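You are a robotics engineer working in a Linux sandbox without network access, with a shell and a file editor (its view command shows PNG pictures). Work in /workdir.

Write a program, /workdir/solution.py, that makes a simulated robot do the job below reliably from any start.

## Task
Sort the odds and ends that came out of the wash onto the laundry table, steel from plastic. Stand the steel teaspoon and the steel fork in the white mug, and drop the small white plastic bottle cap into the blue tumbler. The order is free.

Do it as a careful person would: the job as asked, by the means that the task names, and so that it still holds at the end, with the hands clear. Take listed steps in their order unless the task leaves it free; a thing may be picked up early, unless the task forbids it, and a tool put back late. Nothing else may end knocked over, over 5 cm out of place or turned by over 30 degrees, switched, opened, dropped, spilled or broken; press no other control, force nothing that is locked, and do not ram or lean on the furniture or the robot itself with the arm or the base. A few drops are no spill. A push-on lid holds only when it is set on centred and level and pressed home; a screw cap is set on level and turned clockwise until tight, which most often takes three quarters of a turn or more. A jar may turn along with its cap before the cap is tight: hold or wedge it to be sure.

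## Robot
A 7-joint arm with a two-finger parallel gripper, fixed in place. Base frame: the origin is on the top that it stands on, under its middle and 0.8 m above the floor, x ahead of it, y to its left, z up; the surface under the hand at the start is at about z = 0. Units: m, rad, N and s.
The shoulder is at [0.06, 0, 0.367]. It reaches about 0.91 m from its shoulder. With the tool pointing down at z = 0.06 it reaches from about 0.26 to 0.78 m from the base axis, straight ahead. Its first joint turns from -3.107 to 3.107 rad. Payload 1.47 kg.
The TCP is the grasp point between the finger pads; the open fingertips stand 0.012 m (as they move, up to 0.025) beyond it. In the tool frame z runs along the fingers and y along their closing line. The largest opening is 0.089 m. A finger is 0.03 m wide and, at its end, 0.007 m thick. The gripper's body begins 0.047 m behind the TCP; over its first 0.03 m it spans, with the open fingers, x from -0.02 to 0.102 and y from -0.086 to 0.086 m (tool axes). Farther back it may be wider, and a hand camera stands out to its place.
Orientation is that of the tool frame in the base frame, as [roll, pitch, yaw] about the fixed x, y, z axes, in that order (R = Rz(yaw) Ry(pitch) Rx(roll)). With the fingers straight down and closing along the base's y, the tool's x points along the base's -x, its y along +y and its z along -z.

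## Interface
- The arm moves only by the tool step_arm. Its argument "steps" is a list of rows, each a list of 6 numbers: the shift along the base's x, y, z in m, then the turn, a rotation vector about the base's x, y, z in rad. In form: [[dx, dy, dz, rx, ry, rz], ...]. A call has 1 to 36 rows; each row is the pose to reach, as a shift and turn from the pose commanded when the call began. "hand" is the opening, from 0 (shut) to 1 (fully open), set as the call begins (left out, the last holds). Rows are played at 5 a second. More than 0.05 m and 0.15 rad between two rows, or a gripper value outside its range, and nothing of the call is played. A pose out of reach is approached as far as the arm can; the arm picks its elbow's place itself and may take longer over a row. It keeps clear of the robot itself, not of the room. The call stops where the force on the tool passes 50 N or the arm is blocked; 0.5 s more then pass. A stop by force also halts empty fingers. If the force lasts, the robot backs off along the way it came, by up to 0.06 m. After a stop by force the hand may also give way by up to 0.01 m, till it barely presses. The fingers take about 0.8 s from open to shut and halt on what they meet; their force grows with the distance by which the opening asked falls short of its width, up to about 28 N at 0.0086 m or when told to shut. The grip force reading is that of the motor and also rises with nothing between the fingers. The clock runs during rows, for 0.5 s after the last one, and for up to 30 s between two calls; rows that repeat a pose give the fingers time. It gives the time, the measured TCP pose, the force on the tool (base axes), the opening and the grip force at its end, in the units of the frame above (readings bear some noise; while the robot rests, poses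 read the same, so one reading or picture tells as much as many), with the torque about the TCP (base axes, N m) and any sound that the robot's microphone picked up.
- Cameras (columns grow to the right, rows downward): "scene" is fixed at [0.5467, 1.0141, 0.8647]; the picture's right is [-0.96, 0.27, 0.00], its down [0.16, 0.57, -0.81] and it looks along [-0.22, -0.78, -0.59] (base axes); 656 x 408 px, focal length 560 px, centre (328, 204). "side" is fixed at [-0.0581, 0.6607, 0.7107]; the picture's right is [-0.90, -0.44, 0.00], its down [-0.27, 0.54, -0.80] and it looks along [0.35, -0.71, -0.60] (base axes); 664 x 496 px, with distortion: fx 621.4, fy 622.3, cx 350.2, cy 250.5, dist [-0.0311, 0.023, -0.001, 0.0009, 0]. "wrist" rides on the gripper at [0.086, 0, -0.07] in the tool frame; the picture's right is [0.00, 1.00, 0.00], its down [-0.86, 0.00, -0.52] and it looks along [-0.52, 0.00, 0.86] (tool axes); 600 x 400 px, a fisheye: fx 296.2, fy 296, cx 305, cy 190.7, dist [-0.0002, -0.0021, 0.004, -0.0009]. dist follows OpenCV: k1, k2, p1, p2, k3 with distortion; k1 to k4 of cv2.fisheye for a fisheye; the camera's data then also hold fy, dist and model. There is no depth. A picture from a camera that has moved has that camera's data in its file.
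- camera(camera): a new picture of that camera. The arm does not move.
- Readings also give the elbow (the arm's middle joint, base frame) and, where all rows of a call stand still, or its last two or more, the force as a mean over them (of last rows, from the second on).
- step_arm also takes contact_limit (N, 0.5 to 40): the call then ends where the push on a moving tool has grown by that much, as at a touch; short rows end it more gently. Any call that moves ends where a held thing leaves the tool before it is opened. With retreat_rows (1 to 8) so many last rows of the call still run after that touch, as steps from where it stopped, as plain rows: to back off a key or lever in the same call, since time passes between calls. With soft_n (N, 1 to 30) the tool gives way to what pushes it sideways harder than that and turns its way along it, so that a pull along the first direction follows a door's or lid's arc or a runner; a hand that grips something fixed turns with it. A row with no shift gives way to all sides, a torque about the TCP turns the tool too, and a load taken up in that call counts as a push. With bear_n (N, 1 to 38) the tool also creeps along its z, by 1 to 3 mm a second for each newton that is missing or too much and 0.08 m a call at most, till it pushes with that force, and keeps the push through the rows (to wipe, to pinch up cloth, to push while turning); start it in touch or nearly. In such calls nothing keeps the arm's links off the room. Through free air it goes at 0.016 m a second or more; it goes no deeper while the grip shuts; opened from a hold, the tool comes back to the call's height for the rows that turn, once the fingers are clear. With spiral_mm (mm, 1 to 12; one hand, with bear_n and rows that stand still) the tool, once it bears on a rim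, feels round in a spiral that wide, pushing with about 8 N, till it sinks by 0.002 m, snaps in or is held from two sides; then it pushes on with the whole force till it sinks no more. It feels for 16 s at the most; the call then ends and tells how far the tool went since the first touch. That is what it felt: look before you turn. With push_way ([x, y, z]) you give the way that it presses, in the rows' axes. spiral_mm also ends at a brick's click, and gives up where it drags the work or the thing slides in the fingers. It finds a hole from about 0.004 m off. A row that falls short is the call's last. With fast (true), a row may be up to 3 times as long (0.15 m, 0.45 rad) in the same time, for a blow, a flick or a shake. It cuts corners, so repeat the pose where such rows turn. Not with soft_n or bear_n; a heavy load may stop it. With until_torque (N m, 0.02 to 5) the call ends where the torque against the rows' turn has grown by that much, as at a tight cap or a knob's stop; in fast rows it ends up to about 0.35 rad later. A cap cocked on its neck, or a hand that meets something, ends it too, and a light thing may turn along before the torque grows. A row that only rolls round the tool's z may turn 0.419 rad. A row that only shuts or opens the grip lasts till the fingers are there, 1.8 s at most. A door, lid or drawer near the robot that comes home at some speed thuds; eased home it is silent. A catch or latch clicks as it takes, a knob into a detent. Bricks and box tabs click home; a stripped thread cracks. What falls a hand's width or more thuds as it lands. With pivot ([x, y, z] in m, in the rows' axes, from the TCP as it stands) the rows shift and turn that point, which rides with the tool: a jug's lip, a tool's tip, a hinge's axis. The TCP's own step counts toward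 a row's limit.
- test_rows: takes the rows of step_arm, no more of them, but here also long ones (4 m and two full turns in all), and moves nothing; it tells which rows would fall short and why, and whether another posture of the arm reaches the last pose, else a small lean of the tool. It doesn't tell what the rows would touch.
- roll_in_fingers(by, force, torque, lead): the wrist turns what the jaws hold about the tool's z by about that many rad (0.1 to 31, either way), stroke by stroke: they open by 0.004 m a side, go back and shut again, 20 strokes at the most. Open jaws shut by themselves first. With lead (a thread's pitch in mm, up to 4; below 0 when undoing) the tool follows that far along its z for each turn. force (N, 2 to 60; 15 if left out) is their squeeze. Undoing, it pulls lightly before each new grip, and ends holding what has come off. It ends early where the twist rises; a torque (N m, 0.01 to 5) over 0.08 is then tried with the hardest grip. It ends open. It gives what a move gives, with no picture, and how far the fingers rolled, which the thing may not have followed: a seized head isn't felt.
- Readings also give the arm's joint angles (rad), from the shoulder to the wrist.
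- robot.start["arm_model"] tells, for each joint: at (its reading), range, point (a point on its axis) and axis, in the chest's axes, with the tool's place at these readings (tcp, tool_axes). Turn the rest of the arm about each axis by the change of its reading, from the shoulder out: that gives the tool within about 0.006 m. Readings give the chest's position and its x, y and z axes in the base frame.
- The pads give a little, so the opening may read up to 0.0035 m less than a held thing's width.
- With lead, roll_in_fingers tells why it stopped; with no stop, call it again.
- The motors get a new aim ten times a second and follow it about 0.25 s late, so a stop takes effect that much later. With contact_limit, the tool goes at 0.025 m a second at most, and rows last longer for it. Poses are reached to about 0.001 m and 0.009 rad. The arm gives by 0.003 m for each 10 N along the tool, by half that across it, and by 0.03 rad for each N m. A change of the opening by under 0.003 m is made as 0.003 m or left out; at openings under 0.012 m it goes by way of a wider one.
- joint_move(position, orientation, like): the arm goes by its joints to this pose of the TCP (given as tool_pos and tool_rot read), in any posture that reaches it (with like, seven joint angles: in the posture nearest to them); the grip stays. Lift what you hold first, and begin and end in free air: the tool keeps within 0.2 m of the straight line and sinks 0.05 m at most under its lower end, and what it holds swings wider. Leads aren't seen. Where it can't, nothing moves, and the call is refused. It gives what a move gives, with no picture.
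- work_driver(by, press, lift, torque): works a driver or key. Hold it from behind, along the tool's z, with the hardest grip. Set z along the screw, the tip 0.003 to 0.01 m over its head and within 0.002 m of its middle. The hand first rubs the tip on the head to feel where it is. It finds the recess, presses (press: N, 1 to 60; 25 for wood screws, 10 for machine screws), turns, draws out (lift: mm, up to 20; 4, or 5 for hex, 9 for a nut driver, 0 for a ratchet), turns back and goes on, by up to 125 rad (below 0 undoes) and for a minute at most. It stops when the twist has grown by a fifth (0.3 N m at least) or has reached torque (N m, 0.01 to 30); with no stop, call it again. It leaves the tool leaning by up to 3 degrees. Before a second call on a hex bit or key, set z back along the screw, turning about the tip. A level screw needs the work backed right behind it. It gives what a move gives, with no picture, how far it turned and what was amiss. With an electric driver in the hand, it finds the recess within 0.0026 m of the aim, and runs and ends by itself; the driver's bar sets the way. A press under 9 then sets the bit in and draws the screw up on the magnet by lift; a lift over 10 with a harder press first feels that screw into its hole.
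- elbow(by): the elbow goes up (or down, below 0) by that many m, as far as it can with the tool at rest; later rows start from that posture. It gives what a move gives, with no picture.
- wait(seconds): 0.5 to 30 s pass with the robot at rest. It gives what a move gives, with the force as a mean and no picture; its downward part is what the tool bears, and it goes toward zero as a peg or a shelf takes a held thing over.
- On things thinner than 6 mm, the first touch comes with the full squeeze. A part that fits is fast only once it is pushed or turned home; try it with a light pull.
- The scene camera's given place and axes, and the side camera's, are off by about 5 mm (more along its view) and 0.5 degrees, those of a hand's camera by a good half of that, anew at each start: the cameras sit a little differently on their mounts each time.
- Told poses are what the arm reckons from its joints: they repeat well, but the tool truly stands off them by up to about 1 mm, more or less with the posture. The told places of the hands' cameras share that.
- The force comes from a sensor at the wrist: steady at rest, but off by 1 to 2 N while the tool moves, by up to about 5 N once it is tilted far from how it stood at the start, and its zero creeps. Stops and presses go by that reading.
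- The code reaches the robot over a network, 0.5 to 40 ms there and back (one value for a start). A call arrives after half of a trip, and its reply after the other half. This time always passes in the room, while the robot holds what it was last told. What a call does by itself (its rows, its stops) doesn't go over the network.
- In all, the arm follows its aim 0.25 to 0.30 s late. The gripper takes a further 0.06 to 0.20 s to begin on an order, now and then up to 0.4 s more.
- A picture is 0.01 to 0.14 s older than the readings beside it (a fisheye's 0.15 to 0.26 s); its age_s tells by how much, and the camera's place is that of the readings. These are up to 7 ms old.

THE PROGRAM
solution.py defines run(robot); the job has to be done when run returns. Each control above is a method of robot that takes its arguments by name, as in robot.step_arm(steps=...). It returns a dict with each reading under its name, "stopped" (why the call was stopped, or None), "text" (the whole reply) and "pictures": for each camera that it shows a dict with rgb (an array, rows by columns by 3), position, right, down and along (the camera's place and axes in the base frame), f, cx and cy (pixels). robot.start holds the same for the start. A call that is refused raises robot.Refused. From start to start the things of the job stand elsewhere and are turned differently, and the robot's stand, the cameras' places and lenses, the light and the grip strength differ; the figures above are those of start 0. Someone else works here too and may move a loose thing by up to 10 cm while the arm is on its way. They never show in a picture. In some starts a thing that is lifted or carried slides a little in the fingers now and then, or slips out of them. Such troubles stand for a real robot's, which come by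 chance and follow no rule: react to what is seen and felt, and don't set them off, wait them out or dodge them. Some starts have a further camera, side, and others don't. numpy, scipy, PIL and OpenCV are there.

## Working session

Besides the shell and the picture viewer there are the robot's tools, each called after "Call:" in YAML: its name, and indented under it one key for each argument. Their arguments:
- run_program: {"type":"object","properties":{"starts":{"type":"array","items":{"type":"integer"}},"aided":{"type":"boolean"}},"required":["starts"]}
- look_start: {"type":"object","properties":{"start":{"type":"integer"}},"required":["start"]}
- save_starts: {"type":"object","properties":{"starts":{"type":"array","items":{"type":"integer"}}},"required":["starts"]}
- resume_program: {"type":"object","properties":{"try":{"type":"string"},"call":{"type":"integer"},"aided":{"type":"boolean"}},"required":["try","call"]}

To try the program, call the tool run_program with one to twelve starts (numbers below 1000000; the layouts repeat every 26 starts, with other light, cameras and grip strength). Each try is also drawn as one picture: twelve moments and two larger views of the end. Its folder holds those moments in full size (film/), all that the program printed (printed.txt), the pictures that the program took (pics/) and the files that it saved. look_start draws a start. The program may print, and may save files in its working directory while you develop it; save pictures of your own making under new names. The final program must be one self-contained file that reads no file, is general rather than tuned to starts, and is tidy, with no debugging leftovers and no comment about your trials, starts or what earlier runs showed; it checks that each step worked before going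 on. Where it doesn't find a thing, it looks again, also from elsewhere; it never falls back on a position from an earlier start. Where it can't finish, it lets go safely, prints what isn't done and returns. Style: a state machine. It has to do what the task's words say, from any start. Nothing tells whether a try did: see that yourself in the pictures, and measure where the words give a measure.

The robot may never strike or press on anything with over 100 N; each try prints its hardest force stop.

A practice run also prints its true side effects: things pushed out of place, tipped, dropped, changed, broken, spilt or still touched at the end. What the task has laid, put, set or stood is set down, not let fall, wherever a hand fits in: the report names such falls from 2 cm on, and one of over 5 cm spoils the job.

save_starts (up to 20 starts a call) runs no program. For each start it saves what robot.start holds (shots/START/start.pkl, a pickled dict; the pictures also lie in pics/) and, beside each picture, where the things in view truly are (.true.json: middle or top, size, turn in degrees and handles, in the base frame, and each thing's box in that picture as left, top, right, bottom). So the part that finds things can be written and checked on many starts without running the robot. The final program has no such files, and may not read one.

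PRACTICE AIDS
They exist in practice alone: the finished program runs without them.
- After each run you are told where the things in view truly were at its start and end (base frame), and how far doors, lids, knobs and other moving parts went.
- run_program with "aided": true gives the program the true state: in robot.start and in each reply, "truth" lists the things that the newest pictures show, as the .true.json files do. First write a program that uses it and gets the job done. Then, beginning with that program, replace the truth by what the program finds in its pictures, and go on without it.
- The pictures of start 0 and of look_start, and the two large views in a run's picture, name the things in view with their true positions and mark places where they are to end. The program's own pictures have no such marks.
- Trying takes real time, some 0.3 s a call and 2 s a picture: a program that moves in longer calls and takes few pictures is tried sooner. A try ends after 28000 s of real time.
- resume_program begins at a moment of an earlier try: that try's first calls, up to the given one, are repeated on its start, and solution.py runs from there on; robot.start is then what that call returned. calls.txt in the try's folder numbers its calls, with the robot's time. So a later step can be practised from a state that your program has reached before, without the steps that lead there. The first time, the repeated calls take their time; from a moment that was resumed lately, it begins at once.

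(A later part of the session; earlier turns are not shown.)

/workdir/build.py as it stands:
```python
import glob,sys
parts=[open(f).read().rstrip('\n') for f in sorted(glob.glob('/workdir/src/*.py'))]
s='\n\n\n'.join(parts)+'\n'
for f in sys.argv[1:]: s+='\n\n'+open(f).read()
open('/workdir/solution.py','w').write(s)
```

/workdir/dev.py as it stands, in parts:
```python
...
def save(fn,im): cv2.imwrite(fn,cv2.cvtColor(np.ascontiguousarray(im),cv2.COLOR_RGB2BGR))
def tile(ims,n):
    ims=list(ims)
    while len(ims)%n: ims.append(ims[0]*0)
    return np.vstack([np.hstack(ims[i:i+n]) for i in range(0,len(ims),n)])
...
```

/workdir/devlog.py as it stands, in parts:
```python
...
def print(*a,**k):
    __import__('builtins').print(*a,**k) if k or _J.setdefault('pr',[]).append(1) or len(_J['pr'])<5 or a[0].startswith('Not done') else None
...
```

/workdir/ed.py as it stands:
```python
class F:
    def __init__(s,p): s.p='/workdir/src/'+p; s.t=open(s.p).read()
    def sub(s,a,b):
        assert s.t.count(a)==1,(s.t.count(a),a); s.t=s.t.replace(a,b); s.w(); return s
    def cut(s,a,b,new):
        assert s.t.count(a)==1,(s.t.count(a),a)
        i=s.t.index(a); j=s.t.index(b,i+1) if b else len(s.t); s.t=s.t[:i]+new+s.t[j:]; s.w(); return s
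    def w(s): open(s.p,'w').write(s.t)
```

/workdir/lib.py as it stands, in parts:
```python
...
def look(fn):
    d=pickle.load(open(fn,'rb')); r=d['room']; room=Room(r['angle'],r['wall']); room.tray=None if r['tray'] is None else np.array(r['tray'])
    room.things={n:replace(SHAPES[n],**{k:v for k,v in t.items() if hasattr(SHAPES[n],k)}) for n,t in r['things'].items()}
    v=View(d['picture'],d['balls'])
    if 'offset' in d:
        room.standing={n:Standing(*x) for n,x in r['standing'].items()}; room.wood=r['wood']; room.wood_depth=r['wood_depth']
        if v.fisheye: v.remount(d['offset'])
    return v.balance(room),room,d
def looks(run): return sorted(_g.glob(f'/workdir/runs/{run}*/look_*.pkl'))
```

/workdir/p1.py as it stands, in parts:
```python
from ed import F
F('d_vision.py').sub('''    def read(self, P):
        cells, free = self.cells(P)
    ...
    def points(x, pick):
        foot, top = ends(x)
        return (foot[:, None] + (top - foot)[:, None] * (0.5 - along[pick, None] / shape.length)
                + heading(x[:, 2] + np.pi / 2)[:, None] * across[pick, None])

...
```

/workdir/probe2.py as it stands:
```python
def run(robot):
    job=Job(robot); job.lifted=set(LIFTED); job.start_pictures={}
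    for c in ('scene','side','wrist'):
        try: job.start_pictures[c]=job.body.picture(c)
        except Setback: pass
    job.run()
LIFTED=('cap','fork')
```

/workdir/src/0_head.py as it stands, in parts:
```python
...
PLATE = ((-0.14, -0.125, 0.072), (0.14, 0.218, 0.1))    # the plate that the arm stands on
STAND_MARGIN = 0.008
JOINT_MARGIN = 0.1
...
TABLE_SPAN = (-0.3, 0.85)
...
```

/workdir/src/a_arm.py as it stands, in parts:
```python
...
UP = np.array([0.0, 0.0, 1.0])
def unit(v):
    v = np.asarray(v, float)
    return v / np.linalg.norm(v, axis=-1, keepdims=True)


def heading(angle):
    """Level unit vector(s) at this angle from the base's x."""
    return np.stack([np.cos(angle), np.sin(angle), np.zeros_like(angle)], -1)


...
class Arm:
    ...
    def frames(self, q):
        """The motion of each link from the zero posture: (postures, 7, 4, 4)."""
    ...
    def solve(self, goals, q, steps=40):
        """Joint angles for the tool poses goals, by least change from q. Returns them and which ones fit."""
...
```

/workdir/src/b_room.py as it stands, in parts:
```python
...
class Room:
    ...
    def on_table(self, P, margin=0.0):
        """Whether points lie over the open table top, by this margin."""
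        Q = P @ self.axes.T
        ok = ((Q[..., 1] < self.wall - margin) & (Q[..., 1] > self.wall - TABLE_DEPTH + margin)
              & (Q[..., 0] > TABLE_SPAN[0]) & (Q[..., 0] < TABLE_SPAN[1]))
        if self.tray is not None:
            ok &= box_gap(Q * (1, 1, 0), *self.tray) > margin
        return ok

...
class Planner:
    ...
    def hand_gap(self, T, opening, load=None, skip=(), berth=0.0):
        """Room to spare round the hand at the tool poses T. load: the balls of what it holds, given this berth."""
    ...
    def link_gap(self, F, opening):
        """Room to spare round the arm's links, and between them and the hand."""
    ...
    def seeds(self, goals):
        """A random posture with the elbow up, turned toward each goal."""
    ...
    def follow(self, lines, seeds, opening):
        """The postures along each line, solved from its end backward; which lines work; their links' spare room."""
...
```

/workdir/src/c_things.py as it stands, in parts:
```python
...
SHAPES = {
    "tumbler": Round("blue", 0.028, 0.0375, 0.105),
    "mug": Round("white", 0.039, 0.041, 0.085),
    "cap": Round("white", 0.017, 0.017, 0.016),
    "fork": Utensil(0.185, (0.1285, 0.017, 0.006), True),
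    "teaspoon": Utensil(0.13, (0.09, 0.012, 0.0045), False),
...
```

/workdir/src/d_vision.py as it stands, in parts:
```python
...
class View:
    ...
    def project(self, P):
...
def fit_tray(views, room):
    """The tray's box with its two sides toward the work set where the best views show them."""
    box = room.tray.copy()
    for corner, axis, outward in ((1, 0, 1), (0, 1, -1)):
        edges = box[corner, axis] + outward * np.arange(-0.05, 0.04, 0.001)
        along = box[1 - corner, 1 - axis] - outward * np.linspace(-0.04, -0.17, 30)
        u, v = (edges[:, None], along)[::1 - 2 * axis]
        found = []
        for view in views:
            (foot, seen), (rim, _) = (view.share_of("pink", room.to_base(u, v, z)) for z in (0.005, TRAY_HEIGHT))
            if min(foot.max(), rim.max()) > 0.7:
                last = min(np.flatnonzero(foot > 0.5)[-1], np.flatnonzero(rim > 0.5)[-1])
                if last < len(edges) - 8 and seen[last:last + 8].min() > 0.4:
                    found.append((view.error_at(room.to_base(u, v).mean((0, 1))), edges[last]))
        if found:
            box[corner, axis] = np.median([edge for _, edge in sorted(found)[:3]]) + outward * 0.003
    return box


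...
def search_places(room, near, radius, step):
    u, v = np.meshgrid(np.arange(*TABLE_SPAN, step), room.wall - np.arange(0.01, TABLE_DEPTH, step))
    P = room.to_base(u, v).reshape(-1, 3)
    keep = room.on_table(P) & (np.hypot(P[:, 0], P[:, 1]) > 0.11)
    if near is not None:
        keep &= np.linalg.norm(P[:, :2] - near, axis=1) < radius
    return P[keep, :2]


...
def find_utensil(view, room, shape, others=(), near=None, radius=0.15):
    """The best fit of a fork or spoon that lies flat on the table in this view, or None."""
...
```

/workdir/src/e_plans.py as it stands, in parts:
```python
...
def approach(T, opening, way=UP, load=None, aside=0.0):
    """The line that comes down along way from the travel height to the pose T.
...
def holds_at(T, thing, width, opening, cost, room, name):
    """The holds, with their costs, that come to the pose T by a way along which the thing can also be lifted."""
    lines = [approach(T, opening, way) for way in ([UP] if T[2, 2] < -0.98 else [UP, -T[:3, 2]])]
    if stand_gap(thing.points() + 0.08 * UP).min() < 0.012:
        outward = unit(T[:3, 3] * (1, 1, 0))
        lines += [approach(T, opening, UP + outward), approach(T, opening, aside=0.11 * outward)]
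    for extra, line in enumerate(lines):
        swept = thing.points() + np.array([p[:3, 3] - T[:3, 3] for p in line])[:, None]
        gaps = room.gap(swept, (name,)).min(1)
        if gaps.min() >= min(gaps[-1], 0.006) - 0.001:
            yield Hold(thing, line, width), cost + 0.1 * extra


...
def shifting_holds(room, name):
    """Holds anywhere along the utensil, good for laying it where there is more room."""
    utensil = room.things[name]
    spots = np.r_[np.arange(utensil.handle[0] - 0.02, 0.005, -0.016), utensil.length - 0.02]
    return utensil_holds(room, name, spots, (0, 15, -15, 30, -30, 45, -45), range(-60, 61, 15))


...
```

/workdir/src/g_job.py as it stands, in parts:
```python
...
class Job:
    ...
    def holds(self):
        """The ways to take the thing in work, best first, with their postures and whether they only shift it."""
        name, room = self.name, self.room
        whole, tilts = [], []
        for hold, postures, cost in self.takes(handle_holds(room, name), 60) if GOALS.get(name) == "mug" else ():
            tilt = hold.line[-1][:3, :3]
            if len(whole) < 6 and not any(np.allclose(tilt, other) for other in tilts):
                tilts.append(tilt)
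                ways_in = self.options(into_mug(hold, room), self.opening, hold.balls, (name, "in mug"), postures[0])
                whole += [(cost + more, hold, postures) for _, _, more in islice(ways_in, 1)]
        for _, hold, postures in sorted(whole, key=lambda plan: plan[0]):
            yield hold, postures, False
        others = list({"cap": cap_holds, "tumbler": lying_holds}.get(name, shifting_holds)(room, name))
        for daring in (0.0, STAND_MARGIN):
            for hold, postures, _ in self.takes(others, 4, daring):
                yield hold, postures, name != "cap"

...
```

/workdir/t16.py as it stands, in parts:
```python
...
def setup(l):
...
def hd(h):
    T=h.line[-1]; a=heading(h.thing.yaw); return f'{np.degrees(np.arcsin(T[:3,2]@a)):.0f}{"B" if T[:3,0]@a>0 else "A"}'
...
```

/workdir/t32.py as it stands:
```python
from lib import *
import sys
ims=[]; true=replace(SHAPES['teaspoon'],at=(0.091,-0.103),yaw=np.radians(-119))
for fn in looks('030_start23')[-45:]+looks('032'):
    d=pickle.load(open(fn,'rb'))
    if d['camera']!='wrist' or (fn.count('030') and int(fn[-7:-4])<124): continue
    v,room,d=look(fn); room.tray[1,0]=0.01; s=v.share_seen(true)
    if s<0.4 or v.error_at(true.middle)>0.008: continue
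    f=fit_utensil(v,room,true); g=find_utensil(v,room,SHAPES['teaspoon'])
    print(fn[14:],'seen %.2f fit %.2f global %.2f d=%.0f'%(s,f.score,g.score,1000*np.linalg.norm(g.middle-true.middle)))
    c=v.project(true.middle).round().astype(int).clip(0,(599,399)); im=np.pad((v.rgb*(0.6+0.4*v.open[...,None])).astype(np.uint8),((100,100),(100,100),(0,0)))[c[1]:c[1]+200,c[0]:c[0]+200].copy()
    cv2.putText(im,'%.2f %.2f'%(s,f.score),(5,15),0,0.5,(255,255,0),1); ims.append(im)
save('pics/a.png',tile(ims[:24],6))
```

View /workdir/pics/a.png

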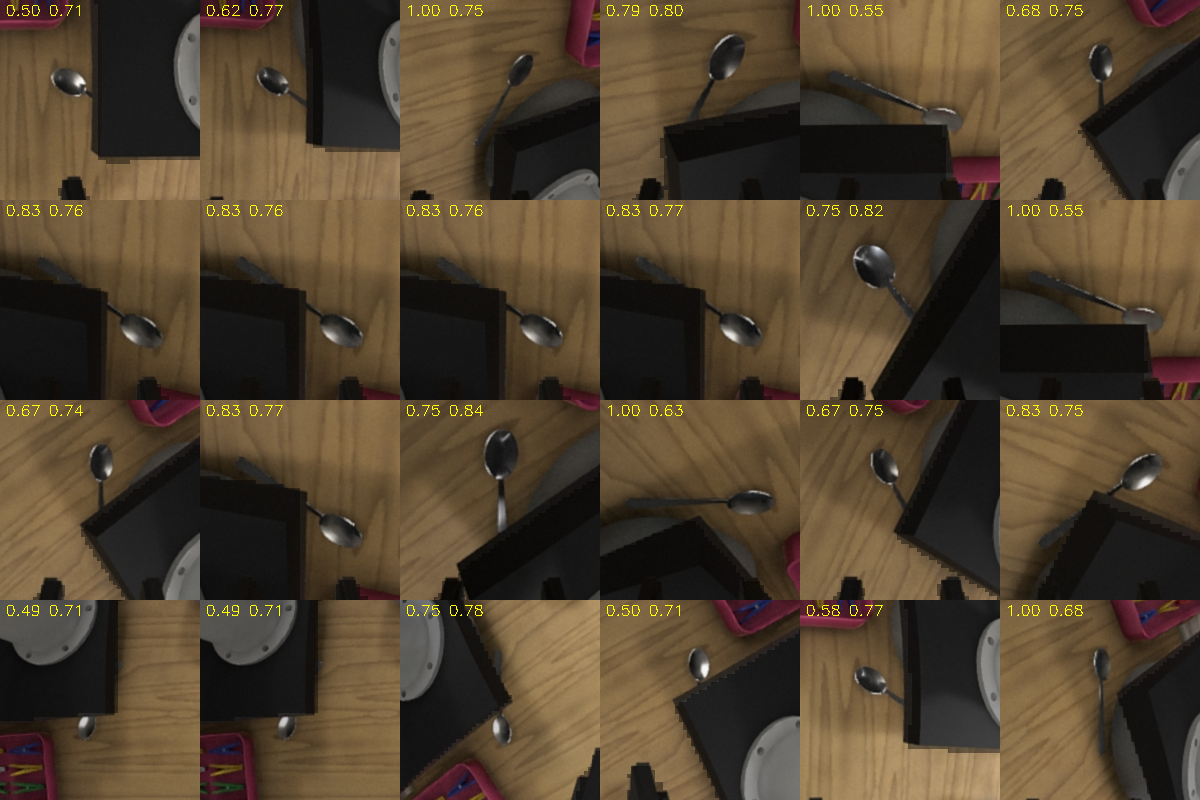

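```bash
cd /workdir && cat > t33.py <<'EOF'
from lib import *
ims=[]
for fn in ('030_start23/look_238','030_start23/look_159','032_start23/look_041','030_start23/look_147'):
    v,room,d=look(f'runs/{fn}.pkl'); im=cv2.convertScaleAbs(v.rgb,alpha=1.8)
    for r,c in((0.11,(0,255,0)),(0.12,(255,0,0))):
        for p in v.project(r*heading(np.arange(72)*np.pi/36)): cv2.circle(im,tuple(p.round().astype(int).tolist()),1,c,-1)
    g=find_utensil(v,room,SHAPES['teaspoon'],[t for n,t in room.things.items() if n!='teaspoon']+room.in_mug); print(g.score,g.at,room.standing.keys())
    for p in v.project(g.points()): cv2.circle(im,tuple(p.round().astype(int).tolist()),2,(255,255,0),-1)
    ims.append(im)
save('pics/a.png',tile(ims,2))
EOF
OMP_NUM_THREADS=1 python t33.py
```

```text
0.6444267630577087 (np.float64(0.09145729073976458), np.float64(-0.10315630264005007)) dict_keys(['fork'])
0.5489676594734192 (np.float64(0.09030000000000002), np.float64(-0.10500000000000015)) dict_keys(['fork'])
0.685201108455658 (np.float64(-0.07474999999999996), np.float64(-0.09300000000000014)) dict_keys([])
0.7551217079162598 (np.float64(0.4343), np.float64(-0.13750000000000018)) dict_keys(['fork'])
```

View /workdir/pics/a.png

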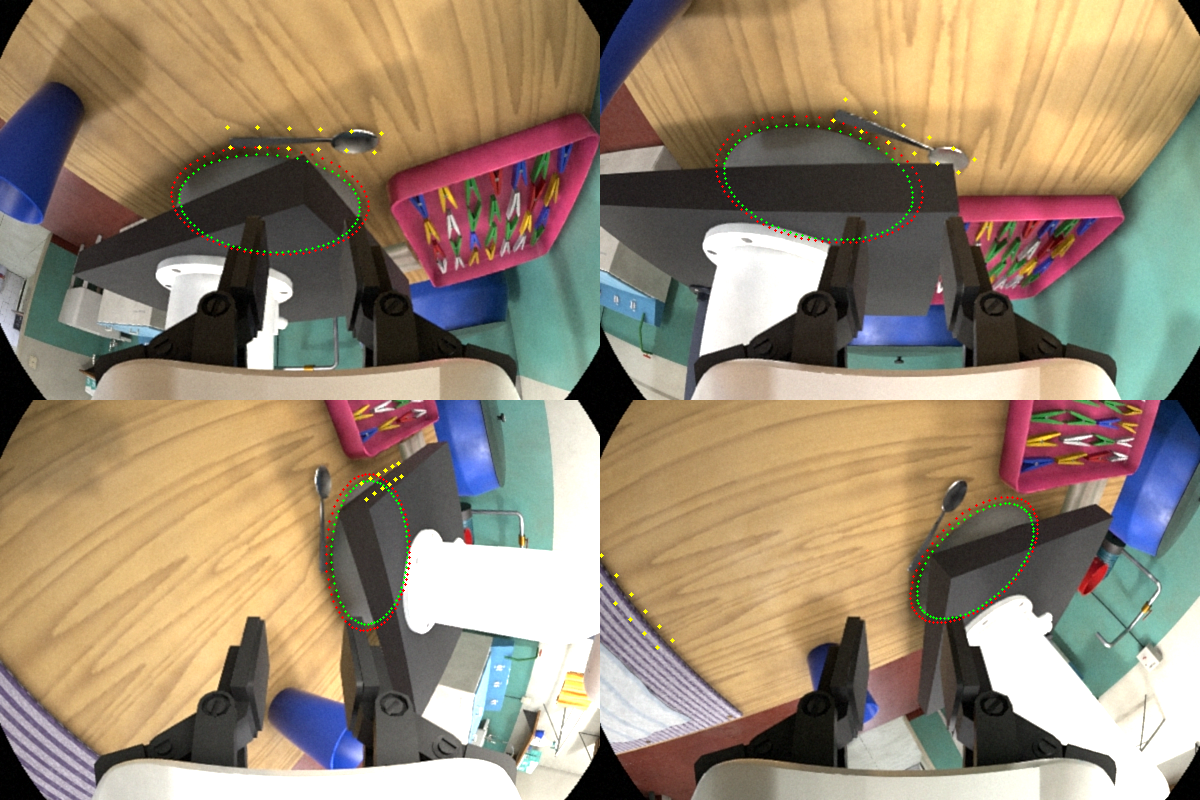

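```bash
cd /workdir && cat > e1.py <<'EOF'
from ed import F
F('b_room.py').sub('''              & (Q[..., 0] > TABLE_SPAN[0]) & (Q[..., 0] < TABLE_SPAN[1]))
''','''              & (Q[..., 0] > TABLE_SPAN[0]) & (Q[..., 0] < TABLE_SPAN[1])
              & (np.hypot(P[..., 0], P[..., 1]) > FOOT_RADIUS + margin))
''')
F('d_vision.py').sub('''    keep = room.on_table(P) & (np.hypot(P[:, 0], P[:, 1]) > 0.11)
''','''    keep = room.on_table(P)
''')
F('0_head.py').sub('''STAND_MARGIN =''','''FOOT_RADIUS = 0.116                                     # of the disc under that plate
STAND_MARGIN =''')
EOF
python e1.py; OMP_NUM_THREADS=1 python t32.py | awk '{printf "%s %s %s %s %s | ", $1,$3,$5,$7,$8; if(NR%2==0) print ""}'
```

```text
030_start23/look_128.pkl 0.50 0.71 0.71 d=3 | 030_start23/look_140.pkl 0.62 0.77 0.77 d=3 | 
030_start23/look_147.pkl 1.00 0.81 0.81 d=3 | 030_start23/look_155.pkl 0.79 0.79 0.79 d=2 | 
030_start23/look_159.pkl 1.00 0.76 0.76 d=2 | 030_start23/look_163.pkl 0.68 0.75 0.75 d=2 | 
030_start23/look_172.pkl 0.83 0.82 0.82 d=1 | 030_start23/look_179.pkl 0.83 0.82 0.82 d=1 | 
030_start23/look_189.pkl 0.83 0.82 0.82 d=1 | 030_start23/look_199.pkl 0.83 0.82 0.82 d=1 | 
030_start23/look_210.pkl 0.75 0.81 0.81 d=4 | 030_start23/look_214.pkl 1.00 0.76 0.77 d=1 | 
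030_start23/look_218.pkl 0.67 0.74 0.74 d=2 | 030_start23/look_226.pkl 0.83 0.82 0.82 d=1 | 
030_start23/look_235.pkl 0.75 0.83 0.83 d=3 | 030_start23/look_238.pkl 1.00 0.78 0.78 d=1 | 
030_start23/look_244.pkl 0.67 0.75 0.75 d=2 | 030_start23/look_253.pkl 0.83 0.81 0.80 d=0 | 
030_start23/look_259.pkl 0.49 0.71 0.69 d=692 | 030_start23/look_261.pkl 0.49 0.71 0.72 d=1 | 
032_start23/look_011.pkl 0.75 0.80 0.80 d=3 | 032_start23/look_017.pkl 0.50 0.71 0.71 d=2 | 
032_start23/look_027.pkl 0.58 0.77 0.77 d=1 | 032_start23/look_041.pkl 1.00 0.82 0.82 d=1 | 
032_start23/look_072.pkl 0.83 0.82 0.82 d=1 | 032_start23/look_086.pkl 0.58 0.77 0.77 d=1 | 
032_start23/look_100.pkl 1.00 0.83 0.84 d=0 | 032_start23/look_107.pkl 0.83 0.83 0.83 d=2 | 
032_start23/look_137.pkl 1.00 0.77 0.77 d=2 | 032_start23/look_151.pkl 0.58 0.77 0.77 d=1 | 
032_start23/look_165.pkl 1.00 0.85 0.85 d=0 | 032_start23/look_172.pkl 0.83 0.80 0.81 d=2 | 
032_start23/look_198.pkl 1.00 0.78 0.78 d=2 | 032_start23/look_212.pkl 0.58 0.78 0.78 d=1 | 
032_start23/look_226.pkl 1.00 0.82 0.82 d=1 | 032_start23/look_233.pkl 0.42 0.46 0.71 d=346 | 
032_start23/look_254.pkl 1.00 0.79 0.79 d=2 | 032_start23/look_268.pkl 0.58 0.78 0.77 d=0 | 
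032_start23/look_282.pkl 1.00 0.84 0.84 d=1 | 032_start23/look_310.pkl 0.83 0.81 0.81 d=1 | 
032_start23/look_312.pkl 0.83 0.81 0.81 d=1 | 
```

```bash
cd /workdir && sed -i 's/np.arange(-0.05, 0.04, 0.001)/np.arange(-0.08, 0.04, 0.001)/' src/d_vision.py && sed -i 's/job.lifted=set(LIFTED)/job.placed=set(LIFTED)/' probe2.py && python build.py devlog.py probe2.py
```

```text
(no output)
```

Call:
resume_program:
  try: "030_start23"
  call: 124
  aided: true

```text
start 23: the program ran to its end; ended at 364 s after 129 calls; force stops 0; side effects: none; picture: runs/033_start23/film.png
truly, at the start (base frame, m): teaspoon middle [0.092, -0.195, 0.002], turned -118.0 degrees; fork middle [0.296, -0.222, 0.002], turned 51.0 degrees; bottle cap middle [0.046, -0.312, 0.008], turned -22.0 degrees; plastic tumbler middle [0.256, 0.062, 0.053], turned 125.0 degrees; laundry window casement middle [0.083, -0.499, 0.692], turned to 0.0 degrees (shut 0.0, open 70.0); clothes peg middle [-0.046, -0.363, 0.009], turned -177.0 degrees; peg jaw middle [-0.046, -0.354, 0.009], turned to -0.0 degrees (shut 0.0, open 18.0); peg jaw middle [-0.046, -0.331, 0.009], turned to -0.0 degrees (shut 0.0, open 18.0); clothes peg middle [-0.046, -0.322, 0.009], turned -3.0 degrees; peg jaw middle [-0.046, -0.3, 0.009], turned to -0.0 degrees (shut 0.0, open 18.0); clothes peg middle [-0.046, -0.291, 0.009], turned 4.0 degrees; clothes peg middle [-0.046, -0.27, 0.009], turned -176.0 degrees; peg jaw middle [-0.046, -0.261, 0.009], turned to -0.0 degrees (shut 0.0, open 18.0)
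truly, at the end (base frame, m): teaspoon middle [0.091, -0.103, 0.002], turned -119.0 degrees; fork middle [0.457, -0.364, 0.077], turned 24.0 degrees; bottle cap middle [0.263, 0.061, 0.012], turned 3.0 degrees; plastic tumbler middle [0.256, 0.062, 0.053], turned 125.0 degrees; enamel mug middle [0.469, -0.347, 0.043], turned 152.0 degrees; peg jaw middle [-0.046, -0.207, 0.009], turned to -0.0 degrees (shut 0.0, open 18.0); clothes peg middle [-0.046, -0.198, 0.009], turned 3.0 degrees; clothes peg middle [-0.046, -0.177, 0.009], turned -177.0 degrees; peg jaw middle [-0.046, -0.168, 0.009], turned to -0.0 degrees (shut 0.0, open 18.0); clothes peg middle [-0.046, -0.229, 0.009], turned 3.0 degrees; peg jaw middle [-0.046, -0.238, 0.009], turned to -0.0 degrees (shut 0.0, open 18.0); peg jaw middle [-0.046, -0.261, 0.009], turned to -0.0 degrees (shut 0.0, open 18.0); clothes peg middle [-0.046, -0.27, 0.009], turned -176.0 degrees; clothes peg middle [-0.046, -0.291, 0.009], turned 4.0 degrees; clothes peg middle [-0.046, -0.322, 0.009], turned -3.0 degrees; peg jaw middle [-0.046, -0.331, 0.009], turned to -0.0 degrees (shut 0.0, open 18.0)
truly, parts that move: laundry window casement turns from 0 (shut) to 70 (open) degrees: 0 at the start, 0 to 0 on the way, 0 at the end; peg jaw turns from 0 (shut) to 18 (open) degrees: -0 at the start, -0 to -0 on the way, -0 at the end; peg jaw turns from 0 (shut) to 18 (open) degrees: -0 at the start, -0 to -0 on the way, -0 at the end; peg jaw turns from 0 (shut) to 18 (open) degrees: -0 at the start, -0 to -0 on the way, -0 at the end; peg jaw turns from 0 (shut) to 18 (open) degrees: -0 at the start, -0 to -0 on the way, -0 at the end; peg jaw turns from 0 (shut) to 18 (open) degrees: -0 at the start, -0 to -0 on the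 way, -0 at the end; peg jaw turns from 0 (shut) to 18 (open) degrees: -0 at the start, -0 to -0 on the way, -0 at the end; peg jaw turns from 0 (shut) to 18 (open) degrees: -0 at the start, -0 to -0 on the way, -0 at the end
teaspoon, approach: the hand has no way to it
teaspoon, approach: the hand has no way to it
teaspoon, approach: the hand has no way to it
teaspoon, approach: the hand has no way to it
Not done: the teaspoon was not seen to be in the mug.
```

```bash
cd /workdir && grep -E "STATE|SETBACK|NOTE|HOLD|step_arm" runs/033_start23/log.txt | cut -c1-170 | head -70
```

```text
STATE start None [-0s]
STATE choose None [42s]
STATE search teaspoon [42s]
STATE aim teaspoon [42s]
   NOTE standing fork 0.55 lean 36 true lean 39 z 0.077 d=[0.2279 2.7623 3.4549]
STATE inspect teaspoon [50s]
STATE approach teaspoon [65s]
  28 step_arm 0.3707865168539326 cl= t=222.2 p=[ 0.1239 -0.1504  0.1524] f=[-0.5 -1.2  0.3] m=[ 0.12 -0.08 -0.05] w=0.0328 g=0.0   
SETBACK teaspoon approach the hand has no way to it
STATE recover teaspoon [67s]
STATE choose teaspoon [67s]
STATE search teaspoon [67s]
STATE aim teaspoon [67s]
   NOTE standing fork 0.56 lean 37 true lean 39 z 0.077 d=[2.1693 0.8099 2.618 ]
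STATE inspect teaspoon [74s]
STATE approach teaspoon [81s]
  35 step_arm 0.3707865168539326 cl= t=232.3 p=[ 0.1232 -0.1536  0.1526] f=[-0.3 -1.4  0.5] m=[ 0.14 -0.06 -0.04] w=0.0328 g=0.2   
SETBACK teaspoon approach the hand has no way to it
STATE recover teaspoon [83s]
STATE choose teaspoon [83s]
STATE search teaspoon [83s]
STATE aim teaspoon [83s]
   NOTE standing fork 0.55 lean 38 true lean 39 z 0.077 d=[2.3702 0.743  1.7668]
STATE inspect teaspoon [91s]
STATE approach teaspoon [99s]
  42 step_arm 0.3707865168539326 cl= t=242.6 p=[ 0.122  -0.1542  0.1529] f=[-0.4 -1.3  0.6] m=[ 0.11 -0.06 -0.04] w=0.0328 g=0.1   
SETBACK teaspoon approach the hand has no way to it
STATE recover teaspoon [102s]
STATE choose teaspoon [102s]
STATE search teaspoon [102s]
STATE aim teaspoon [102s]
   NOTE standing fork 0.54 lean 37 true lean 39 z 0.077 d=[2.7906 1.516  2.7362]
STATE inspect teaspoon [110s]
STATE approach teaspoon [127s]
  54 step_arm 0.3707865168539326 cl= t=259.0 p=[ 0.1533 -0.1364  0.1485] f=[-0.1 -0.8  0.3] m=[ 0.07 -0.03 -0.05] w=0.0328 g=0.1   
SETBACK teaspoon approach the hand has no way to it
STATE recover teaspoon [129s]
STATE choose teaspoon [129s]
STATE search teaspoon [129s]
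STATE aim teaspoon [129s]
   NOTE standing fork 0.56 lean 36 true lean 39 z 0.077 d=[ 1.0789 -0.0904  3.6887]
STATE inspect teaspoon [139s]
STATE approach teaspoon [151s]
  64 step_arm 0.3707865168539326 cl= t=273.6 p=[ 0.1215 -0.1545  0.1526] f=[-0.2 -1.3  0.6] m=[ 0.11 -0.04 -0.03] w=0.0328 g=0.1   
SETBACK teaspoon approach the hand has no way to it
STATE recover teaspoon [153s]
STATE choose teaspoon [153s]
STATE search teaspoon [153s]
STATE aim teaspoon [153s]
   NOTE standing fork 0.56 lean 35 true lean 39 z 0.077 d=[2.0527 0.4374 4.5846]
STATE inspect teaspoon [166s]
STATE approach teaspoon [182s]
  77 step_arm 0.3707865168539326 cl= t=293.6 p=[ 0.1534 -0.137   0.1483] f=[ 0.2 -0.7  0.5] m=[ 0.05 -0.01 -0.04] w=0.0328 g=0.0   
SETBACK teaspoon approach the hand has no way to it
STATE recover teaspoon [185s]
STATE choose teaspoon [185s]
STATE search teaspoon [185s]
STATE aim teaspoon [185s]
   NOTE standing fork 0.54 lean 37 true lean 39 z 0.077 d=[2.2039 1.8096 2.6768]
STATE inspect teaspoon [193s]
STATE approach teaspoon [207s]
  88 step_arm 0.3707865168539326 cl= t=308.4 p=[ 0.1619 -0.1022  0.1485] f=[-0.1  0.4  0.3] m=[-0.06 -0.03  0.01] w=0.0328 g=0.1   
SETBACK teaspoon approach the hand has no way to it
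STATE recover teaspoon [210s]
STATE choose teaspoon [210s]
STATE search teaspoon [210s]
STATE aim teaspoon [210s]
   NOTE standing fork 0.59 lean 36 true lean 39 z 0.077 d=[0.8694 0.4808 3.6887]
STATE inspect teaspoon [220s]
STATE approach teaspoon [231s]
```

```bash
cd /workdir && cat > t34.py <<'EOF'
from t16 import *
v,room,d=look(looks('033')[8]); job=setup(23); job.room=room; P=job.planner; P.room=room; name=job.name='teaspoon'; print(room.things[name].at,room.tray)
C=list(shifting_holds(room,name)); L=np.array([h.line for h,_ in C]); sp=P.hand_gap(L,job.opening,None,(name,)).min(1)
for i in np.argsort(-sp)[:25]:
    h=C[i][0]; idx=np.repeat(i,60); q,fit=P.arm.solve(L[idx,-1],P.seeds(L[idx,-1])); lg=P.link_gap(P.arm.frames(q),job.opening)
    print(hd(h),np.degrees(h.thing.yaw).round(),L[i,-1,:3,3],L[i,0,:3,3],'%.3f'%sp[i],'ik',fit.sum(),'links',(fit&(lg>0)).sum(),'%.3f'%lg[fit].max(initial=-9),'line',P.follow(L[idx],P.seeds(L[idx,-1]),job.opening)[1].sum())
EOF
OMP_NUM_THREADS=1 python t34.py
```

```text
(np.float64(0.09305916386713392), np.float64(-0.10136649352793811)) [[-0.398  0.145 -1.   ]
 [ 0.015  0.406  0.039]]
-45A 240.0 [ 0.067 -0.147  0.028] [ 0.113 -0.246  0.146] -0.005 ik 36 links 29 0.035 line 0
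-45A 225.0 [ 0.066 -0.145  0.028] [ 0.108 -0.239  0.146] -0.007 ik 31 links 27 0.045 line 0
-45A 225.0 [ 0.066 -0.145  0.028] [ 0.111 -0.246  0.146] -0.007 ik 30 links 25 0.045 line 0
-30A 240.0 [ 0.071 -0.14   0.029] [ 0.121 -0.238  0.147] -0.008 ik 40 links 35 0.058 line 0
-30B 240.0 [ 0.071 -0.14   0.029] [ 0.121 -0.238  0.147] -0.016 ik 60 links 56 0.058 line 0
-60A 240.0 [ 0.084 -0.118  0.025] [ 0.147 -0.208  0.143] -0.020 ik 48 links 40 0.009 line 0
-60A 240.0 [ 0.084 -0.118  0.025] [ 0.143 -0.202  0.143] -0.020 ik 46 links 35 0.009 line 0
-30B 225.0 [ 0.071 -0.14   0.029] [ 0.118 -0.232  0.147] -0.020 ik 60 links 56 0.049 line 0
-30B 225.0 [ 0.071 -0.14   0.029] [ 0.121 -0.238  0.147] -0.020 ik 60 links 57 0.049 line 0
-30A 225.0 [ 0.071 -0.14   0.029] [ 0.121 -0.238  0.147] -0.020 ik 37 links 37 0.049 line 0
-30A 225.0 [ 0.071 -0.14   0.029] [ 0.118 -0.232  0.147] -0.020 ik 45 links 41 0.049 line 0
-60A 240.0 [ 0.092 -0.104  0.025] [ 0.164 -0.187  0.143] -0.021 ik 47 links 44 0.009 line 0
-60A 240.0 [ 0.092 -0.104  0.025] [ 0.004 -0.259  0.143] -0.021 ik 54 links 46 0.009 line 0
60B 225.0 [ 0.132 -0.04   0.025] [ 0.237 -0.072  0.143] -0.021 ik 52 links 0 -0.040 line 0
60B 195.0 [ 0.104 -0.102  0.025] [ 0.183 -0.179  0.143] -0.021 ik 45 links 39 0.048 line 39
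60B 210.0 [ 0.118 -0.071  0.025] [ 0.213 -0.127  0.143] -0.021 ik 54 links 0 -0.013 line 0
60B 195.0 [ 0.104 -0.102  0.025] [ 0.276 -0.055  0.143] -0.021 ik 48 links 43 0.048 line 36
60B 195.0 [ 0.104 -0.102  0.025] [ 0.177 -0.174  0.143] -0.024 ik 51 links 42 0.048 line 36
-60A 240.0 [ 0.092 -0.104  0.025] [ 0.159 -0.181  0.143] -0.025 ik 50 links 45 0.009 line 0
-45A 240.0 [ 0.087 -0.112  0.028] [ 0.15  -0.193  0.146] -0.025 ik 41 links 31 0.045 line 0
-45A 240.0 [ 0.087 -0.112  0.028] [ 0.155 -0.198  0.146] -0.025 ik 39 links 33 0.045 line 0
-45B 240.0 [ 0.087 -0.112  0.028] [ 0.15  -0.193  0.146] -0.025 ik 59 links 51 0.045 line 0
-45B 240.0 [ 0.087 -0.112  0.028] [ 0.155 -0.198  0.146] -0.025 ik 59 links 56 0.045 line 0
60B 210.0 [ 0.111 -0.085  0.025] [ 0.192 -0.147  0.143] -0.025 ik 56 links 0 -0.006 line 0
60B 210.0 [ 0.111 -0.085  0.025] [ 0.198 -0.152  0.143] -0.025 ik 51 links 0 -0.006 line 0
```

```bash
cd /workdir && cat > e1.py <<'EOF'
from ed import F
f=F('e_plans.py')
f.cut('''        outward = unit(T[:3, 3] * (1, 1, 0))''','''        swept = thing''','''        outward = heading(np.arctan2(T[1, 3], T[0, 3]) + np.array([0, -0.6, 0.6, -1.2, 1.2]))
        lines += [approach(T, opening, UP + outward[0])] + [approach(T, opening, aside=0.11 * way) for way in outward]
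    for extra, line in enumerate(lines):
''')
EOF
python e1.py; time OMP_NUM_THREADS=1 python t34.py | head -14
```

```text
(np.float64(0.09305916386713392), np.float64(-0.10136649352793811)) [[-0.398  0.145 -1.   ]
 [ 0.015  0.406  0.039]]
-45A 240.0 [ 0.067 -0.147  0.028] [ 0.162 -0.203  0.146] -0.005 ik 36 links 29 0.035 line 0
-45A 240.0 [ 0.067 -0.147  0.028] [ 0.113 -0.246  0.146] -0.005 ik 34 links 31 0.035 line 0
-45A 240.0 [ 0.067 -0.147  0.028] [ 0.049 -0.255  0.146] -0.005 ik 30 links 25 0.035 line 0
-45A 225.0 [ 0.066 -0.145  0.028] [ 0.047 -0.254  0.146] -0.007 ik 36 links 29 0.045 line 0
-45A 225.0 [ 0.066 -0.145  0.028] [ 0.111 -0.246  0.146] -0.007 ik 39 links 35 0.045 line 0
-45A 225.0 [ 0.066 -0.145  0.028] [ 0.108 -0.239  0.146] -0.007 ik 37 links 35 0.045 line 0
-45A 225.0 [ 0.066 -0.145  0.028] [ 0.16  -0.202  0.146] -0.007 ik 37 links 29 0.045 line 0
-30A 240.0 [ 0.071 -0.14   0.029] [ 0.168 -0.193  0.147] -0.008 ik 43 links 37 0.058 line 5
-30A 240.0 [ 0.071 -0.14   0.029] [ 0.057 -0.249  0.147] -0.008 ik 41 links 33 0.058 line 0
-30A 240.0 [ 0.071 -0.14   0.029] [ 0.121 -0.238  0.147] -0.008 ik 39 links 36 0.058 line 0
-45A 240.0 [ 0.067 -0.147  0.028] [ 0.177 -0.14   0.146] -0.010 ik 42 links 31 0.035 line 8
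-45A 225.0 [ 0.066 -0.145  0.028] [ 0.176 -0.139  0.146] -0.014 ik 33 links 30 0.045 line 9
real	0m4.081s
user	0m3.720s
sys	0m0.265s
```

```bash
cd /workdir && cat > e1.py <<'EOF'
from ed import F
f=F('e_plans.py')
f.cut('''        lines += [approach(T, opening, UP + outward[0])]''','''    for extra, line in''','''        lines += [approach(T, opening, UP + outward[0])]
        lines += [approach(T, opening, UP + 0.3 * outward[0], aside=0.09 * way) for way in outward]
''')
EOF
python e1.py; time OMP_NUM_THREADS=1 python t34.py | head -14;  python build.py devlog.py probe2.py
```

```text
(np.float64(0.09305916386713392), np.float64(-0.10136649352793811)) [[-0.398  0.145 -1.   ]
 [ 0.015  0.406  0.039]]
-45A 240.0 [ 0.067 -0.147  0.028] [ 0.158 -0.221  0.146] -0.005 ik 36 links 29 0.035 line 0
-45A 240.0 [ 0.067 -0.147  0.028] [ 0.118 -0.256  0.146] -0.005 ik 34 links 31 0.035 line 0
-45A 240.0 [ 0.067 -0.147  0.028] [ 0.065 -0.263  0.146] -0.005 ik 30 links 25 0.035 line 0
-45A 240.0 [ 0.067 -0.147  0.028] [ 0.17  -0.169  0.146] -0.006 ik 33 links 26 0.035 line 0
-45A 225.0 [ 0.066 -0.145  0.028] [ 0.063 -0.262  0.146] -0.007 ik 39 links 35 0.045 line 0
-45A 225.0 [ 0.066 -0.145  0.028] [ 0.156 -0.22   0.146] -0.007 ik 37 links 35 0.045 line 0
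-45A 225.0 [ 0.066 -0.145  0.028] [ 0.108 -0.239  0.146] -0.007 ik 37 links 29 0.045 line 0
-45A 225.0 [ 0.066 -0.145  0.028] [ 0.016 -0.238  0.146] -0.007 ik 36 links 30 0.045 line 0
-45A 225.0 [ 0.066 -0.145  0.028] [ 0.116 -0.255  0.146] -0.007 ik 37 links 29 0.045 line 0
-30A 240.0 [ 0.071 -0.14   0.029] [ 0.073 -0.257  0.147] -0.008 ik 39 links 36 0.058 line 0
-30A 240.0 [ 0.071 -0.14   0.029] [ 0.164 -0.211  0.147] -0.008 ik 44 links 34 0.058 line 0
-30A 240.0 [ 0.071 -0.14   0.029] [ 0.126 -0.248  0.147] -0.008 ik 40 links 37 0.058 line 0
real	0m3.957s
user	0m3.640s
sys	0m0.240s
```

```bash
cd /workdir && cat > e1.py <<'EOF'
from ed import F
f=F('e_plans.py')
f.sub('''approach(T, opening, UP + 0.3 * outward[0], aside=0.09 * way)''','''approach(T, opening, aside=0.11 * way)''')
F('g_job.py').sub('for daring in (0.0, STAND_MARGIN):','for daring in (0.0, 0.011):')
EOF
python e1.py; cat >> probe2.py <<'EOF'
MAX_TRIES=4
EOF
python build.py devlog.py probe2.py
```

```text
(no output)
```

Call:
resume_program:
  try: "030_start23"
  call: 124
  aided: true

```text
start 23: the program ran to its end; ended at 364 s after 107 calls; force stops 0; side effects: none; picture: runs/034_start23/film.png
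truly, at the start (base frame, m): teaspoon middle [0.092, -0.195, 0.002], turned -118.0 degrees; fork middle [0.296, -0.222, 0.002], turned 51.0 degrees; bottle cap middle [0.046, -0.312, 0.008], turned -22.0 degrees; plastic tumbler middle [0.256, 0.062, 0.053], turned 125.0 degrees; laundry window casement middle [0.083, -0.499, 0.692], turned to 0.0 degrees (shut 0.0, open 70.0); clothes peg middle [-0.046, -0.363, 0.009], turned -177.0 degrees; peg jaw middle [-0.046, -0.354, 0.009], turned to -0.0 degrees (shut 0.0, open 18.0); peg jaw middle [-0.046, -0.331, 0.009], turned to -0.0 degrees (shut 0.0, open 18.0); clothes peg middle [-0.046, -0.322, 0.009], turned -3.0 degrees; peg jaw middle [-0.046, -0.3, 0.009], turned to -0.0 degrees (shut 0.0, open 18.0); clothes peg middle [-0.046, -0.291, 0.009], turned 4.0 degrees; clothes peg middle [-0.046, -0.27, 0.009], turned -176.0 degrees; peg jaw middle [-0.046, -0.261, 0.009], turned to -0.0 degrees (shut 0.0, open 18.0)
truly, at the end (base frame, m): teaspoon middle [0.091, -0.103, 0.002], turned -119.0 degrees; fork middle [0.457, -0.364, 0.077], turned 24.0 degrees; bottle cap middle [0.263, 0.061, 0.012], turned 3.0 degrees; plastic tumbler middle [0.256, 0.062, 0.053], turned 125.0 degrees; enamel mug middle [0.469, -0.347, 0.043], turned 152.0 degrees; peg jaw middle [-0.046, -0.207, 0.009], turned to -0.0 degrees (shut 0.0, open 18.0); clothes peg middle [-0.046, -0.198, 0.009], turned 3.0 degrees; clothes peg middle [-0.046, -0.177, 0.009], turned -177.0 degrees; clothes peg middle [-0.046, -0.229, 0.009], turned 3.0 degrees; peg jaw middle [-0.046, -0.168, 0.009], turned to -0.0 degrees (shut 0.0, open 18.0); peg jaw middle [-0.046, -0.238, 0.009], turned to -0.0 degrees (shut 0.0, open 18.0); peg jaw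 middle [-0.046, -0.261, 0.009], turned to -0.0 degrees (shut 0.0, open 18.0); clothes peg middle [-0.046, -0.27, 0.009], turned -176.0 degrees; clothes peg middle [-0.046, -0.291, 0.009], turned 4.0 degrees; peg jaw middle [-0.046, -0.3, 0.009], turned to -0.0 degrees (shut 0.0, open 18.0)
truly, parts that move: laundry window casement turns from 0 (shut) to 70 (open) degrees: 0 at the start, 0 to 0 on the way, 0 at the end; peg jaw turns from 0 (shut) to 18 (open) degrees: -0 at the start, -0 to -0 on the way, -0 at the end; peg jaw turns from 0 (shut) to 18 (open) degrees: -0 at the start, -0 to -0 on the way, -0 at the end; peg jaw turns from 0 (shut) to 18 (open) degrees: -0 at the start, -0 to -0 on the way, -0 at the end; peg jaw turns from 0 (shut) to 18 (open) degrees: -0 at the start, -0 to -0 on the way, -0 at the end; peg jaw turns from 0 (shut) to 18 (open) degrees: -0 at the start, -0 to -0 on the way, -0 at the end; peg jaw turns from 0 (shut) to 18 (open) degrees: -0 at the start, -0 to -0 on the way, -0 at the end; peg jaw turns from 0 (shut) to 18 (open) degrees: -0 at the start, -0 to -0 on the way, -0 at the end
teaspoon, grasp: something is in the way
teaspoon, grasp: something is in the way
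teaspoon, grasp: something is in the way
teaspoon, grasp: something is in the way
Not done: the teaspoon was not seen to be in the mug.
```

```bash
cd /workdir && grep -E "STATE (grasp|set_d|carry|deliver|verify)|SETBACK|NOTE|HOLD|step_arm" runs/034_start23/log.txt | cut -c1-190 | head -50
```

```text
   NOTE standing fork 0.55 lean 37 true lean 39 z 0.077 d=[-0.5524  2.0661  2.8618]
  26 step_arm 0.3707865168539326 cl= t=219.6 p=[ 0.1238 -0.1502  0.1525] f=[-0.4 -0.8  0.5] m=[ 0.05 -0.07 -0.04] w=0.0328 g=0.1   
   HOLD pitch -30A w=0.0250 shift=True spine=[ 0.0813 -0.      0.0781 -0.0313  0.      0.0131]
STATE grasp teaspoon [75s]
  31 step_arm  cl=3.5 t=232.6 p=[ 0.0894 -0.1502  0.051 ] f=[-0.7 -1.7  0.4] m=[ 0.14 -0.07  0.05] w=0.0328 g=0.0    out of reach, approached as far as the arm can: row 14 (row 14: the arm w
  32 step_arm  cl=2.5 t=233.7 p=[ 0.0885 -0.1503  0.051 ] f=[-0.7 -1.8  0.3] m=[ 0.17 -0.07  0.07] w=0.0328 g=0.1    out of reach, approached as far as the arm can: row 3 (row 3: the arm wou
SETBACK teaspoon grasp something is in the way
  33 step_arm 0.3707865168539326 cl= t=234.4 p=[ 0.0885 -0.1503  0.051 ] f=[-0.7 -1.7  0.3] m=[ 0.15 -0.07  0.06] w=0.0328 g=0.0   
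  34 step_arm  cl= t=237.6 p=[ 0.1684 -0.1924  0.146 ] f=[-0.7 -2.2  0.8] m=[ 0.18 -0.05  0.07] w=0.0328 g=0.1   
   NOTE standing fork 0.54 lean 38 true lean 39 z 0.077 d=[2.8381 0.746  1.8748]
  48 step_arm 0.3707865168539326 cl= t=257.9 p=[ 0.1239 -0.1533  0.1528] f=[-0.2 -1.1  0.4] m=[ 0.1  -0.03 -0.03] w=0.0328 g=0.0   
   HOLD pitch -30A w=0.0250 shift=True spine=[ 0.0813 -0.      0.0781 -0.0313 -0.      0.0131]
STATE grasp teaspoon [132s]
  53 step_arm  cl=3.5 t=271.0 p=[ 0.0894 -0.1492  0.052 ] f=[-0.9 -1.7  0.5] m=[ 0.15 -0.09  0.05] w=0.0328 g=0.0    out of reach, approached as far as the arm can: row 14 (row 14: the arm w
  54 step_arm  cl=2.5 t=272.1 p=[ 0.0886 -0.1494  0.0512] f=[-1.1 -1.9  0.2] m=[ 0.19 -0.13  0.05] w=0.0328 g=0.0    out of reach, approached as far as the arm can: row 3 (row 3: the arm wou
SETBACK teaspoon grasp something is in the way
  55 step_arm 0.3707865168539326 cl= t=272.8 p=[ 0.0886 -0.1494  0.0512] f=[-1.2 -1.9  0.1] m=[ 0.19 -0.14  0.04] w=0.0328 g=0.0   
  56 step_arm  cl= t=276.0 p=[ 0.1679 -0.1936  0.1471] f=[-0.8 -1.7  0.9] m=[ 0.12 -0.07  0.05] w=0.0328 g=0.0   
   NOTE standing fork 0.56 lean 37 true lean 39 z 0.077 d=[ 0.2708 -0.9268  2.6885]
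  71 step_arm 0.3707865168539326 cl= t=299.5 p=[ 0.1191 -0.1562  0.1531] f=[-0.3 -1.   0.2] m=[ 0.09 -0.05 -0.03] w=0.0328 g=0.1   
   HOLD pitch -30A w=0.0250 shift=True spine=[ 0.0813  0.      0.0781 -0.0313  0.      0.0131]
STATE grasp teaspoon [192s]
  75 step_arm  cl=3.5 t=312.0 p=[ 0.0864 -0.1494  0.0516] f=[-0.5 -2.   0. ] m=[ 0.22 -0.06  0.09] w=0.0328 g=0.0    out of reach, approached as far as the arm can: row 14 (row 14: the arm w
  76 step_arm  cl=2.5 t=313.1 p=[ 0.0866 -0.1496  0.0516] f=[-0.6 -2.   0.1] m=[ 0.21 -0.07  0.08] w=0.0328 g=0.0    out of reach, approached as far as the arm can: row 3 (row 3: the arm wou
SETBACK teaspoon grasp something is in the way
  77 step_arm 0.3707865168539326 cl= t=313.8 p=[ 0.0865 -0.1496  0.0516] f=[-0.6 -2.1  0.1] m=[ 0.22 -0.06  0.08] w=0.0328 g=0.1   
  78 step_arm  cl= t=316.9 p=[ 0.1657 -0.194   0.1467] f=[-1.  -2.1  0. ] m=[ 0.23 -0.12  0.06] w=0.0328 g=0.0   
   NOTE standing fork 0.53 lean 37 true lean 39 z 0.077 d=[-0.1781  0.2361  2.608 ]
  94 step_arm 0.3707865168539326 cl= t=340.8 p=[ 0.1192 -0.1549  0.1525] f=[-0.3 -1.1  0.8] m=[ 0.08 -0.06 -0.03] w=0.0328 g=0.0   
   HOLD pitch -30A w=0.0250 shift=True spine=[ 0.0813  0.      0.0781 -0.0313  0.      0.0131]
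STATE grasp teaspoon [257s]
  99 step_arm  cl=3.5 t=354.1 p=[ 0.0861 -0.1495  0.0515] f=[-0.9 -2.4  0.4] m=[ 0.24 -0.09  0.07] w=0.0328 g=0.0    out of reach, approached as far as the arm can: row 14 (row 14: the arm w
  100 step_arm  cl=2.5 t=355.2 p=[ 0.0861 -0.1494  0.0506] f=[-1.  -2.4  0.4] m=[ 0.23 -0.1   0.07] w=0.0328 g=0.0    out of reach, approached as far as the arm can: row 3 (row 3: the arm wo
SETBACK teaspoon grasp something is in the way
  101 step_arm 0.3707865168539326 cl= t=355.9 p=[ 0.0861 -0.1493  0.0506] f=[-1.1 -2.4  0.3] m=[ 0.23 -0.11  0.06] w=0.0328 g=0.1   
  102 step_arm  cl= t=359.1 p=[ 0.165  -0.1941  0.1474] f=[-0.6 -2.   0. ] m=[ 0.2  -0.07  0.07] w=0.0328 g=0.1   
```

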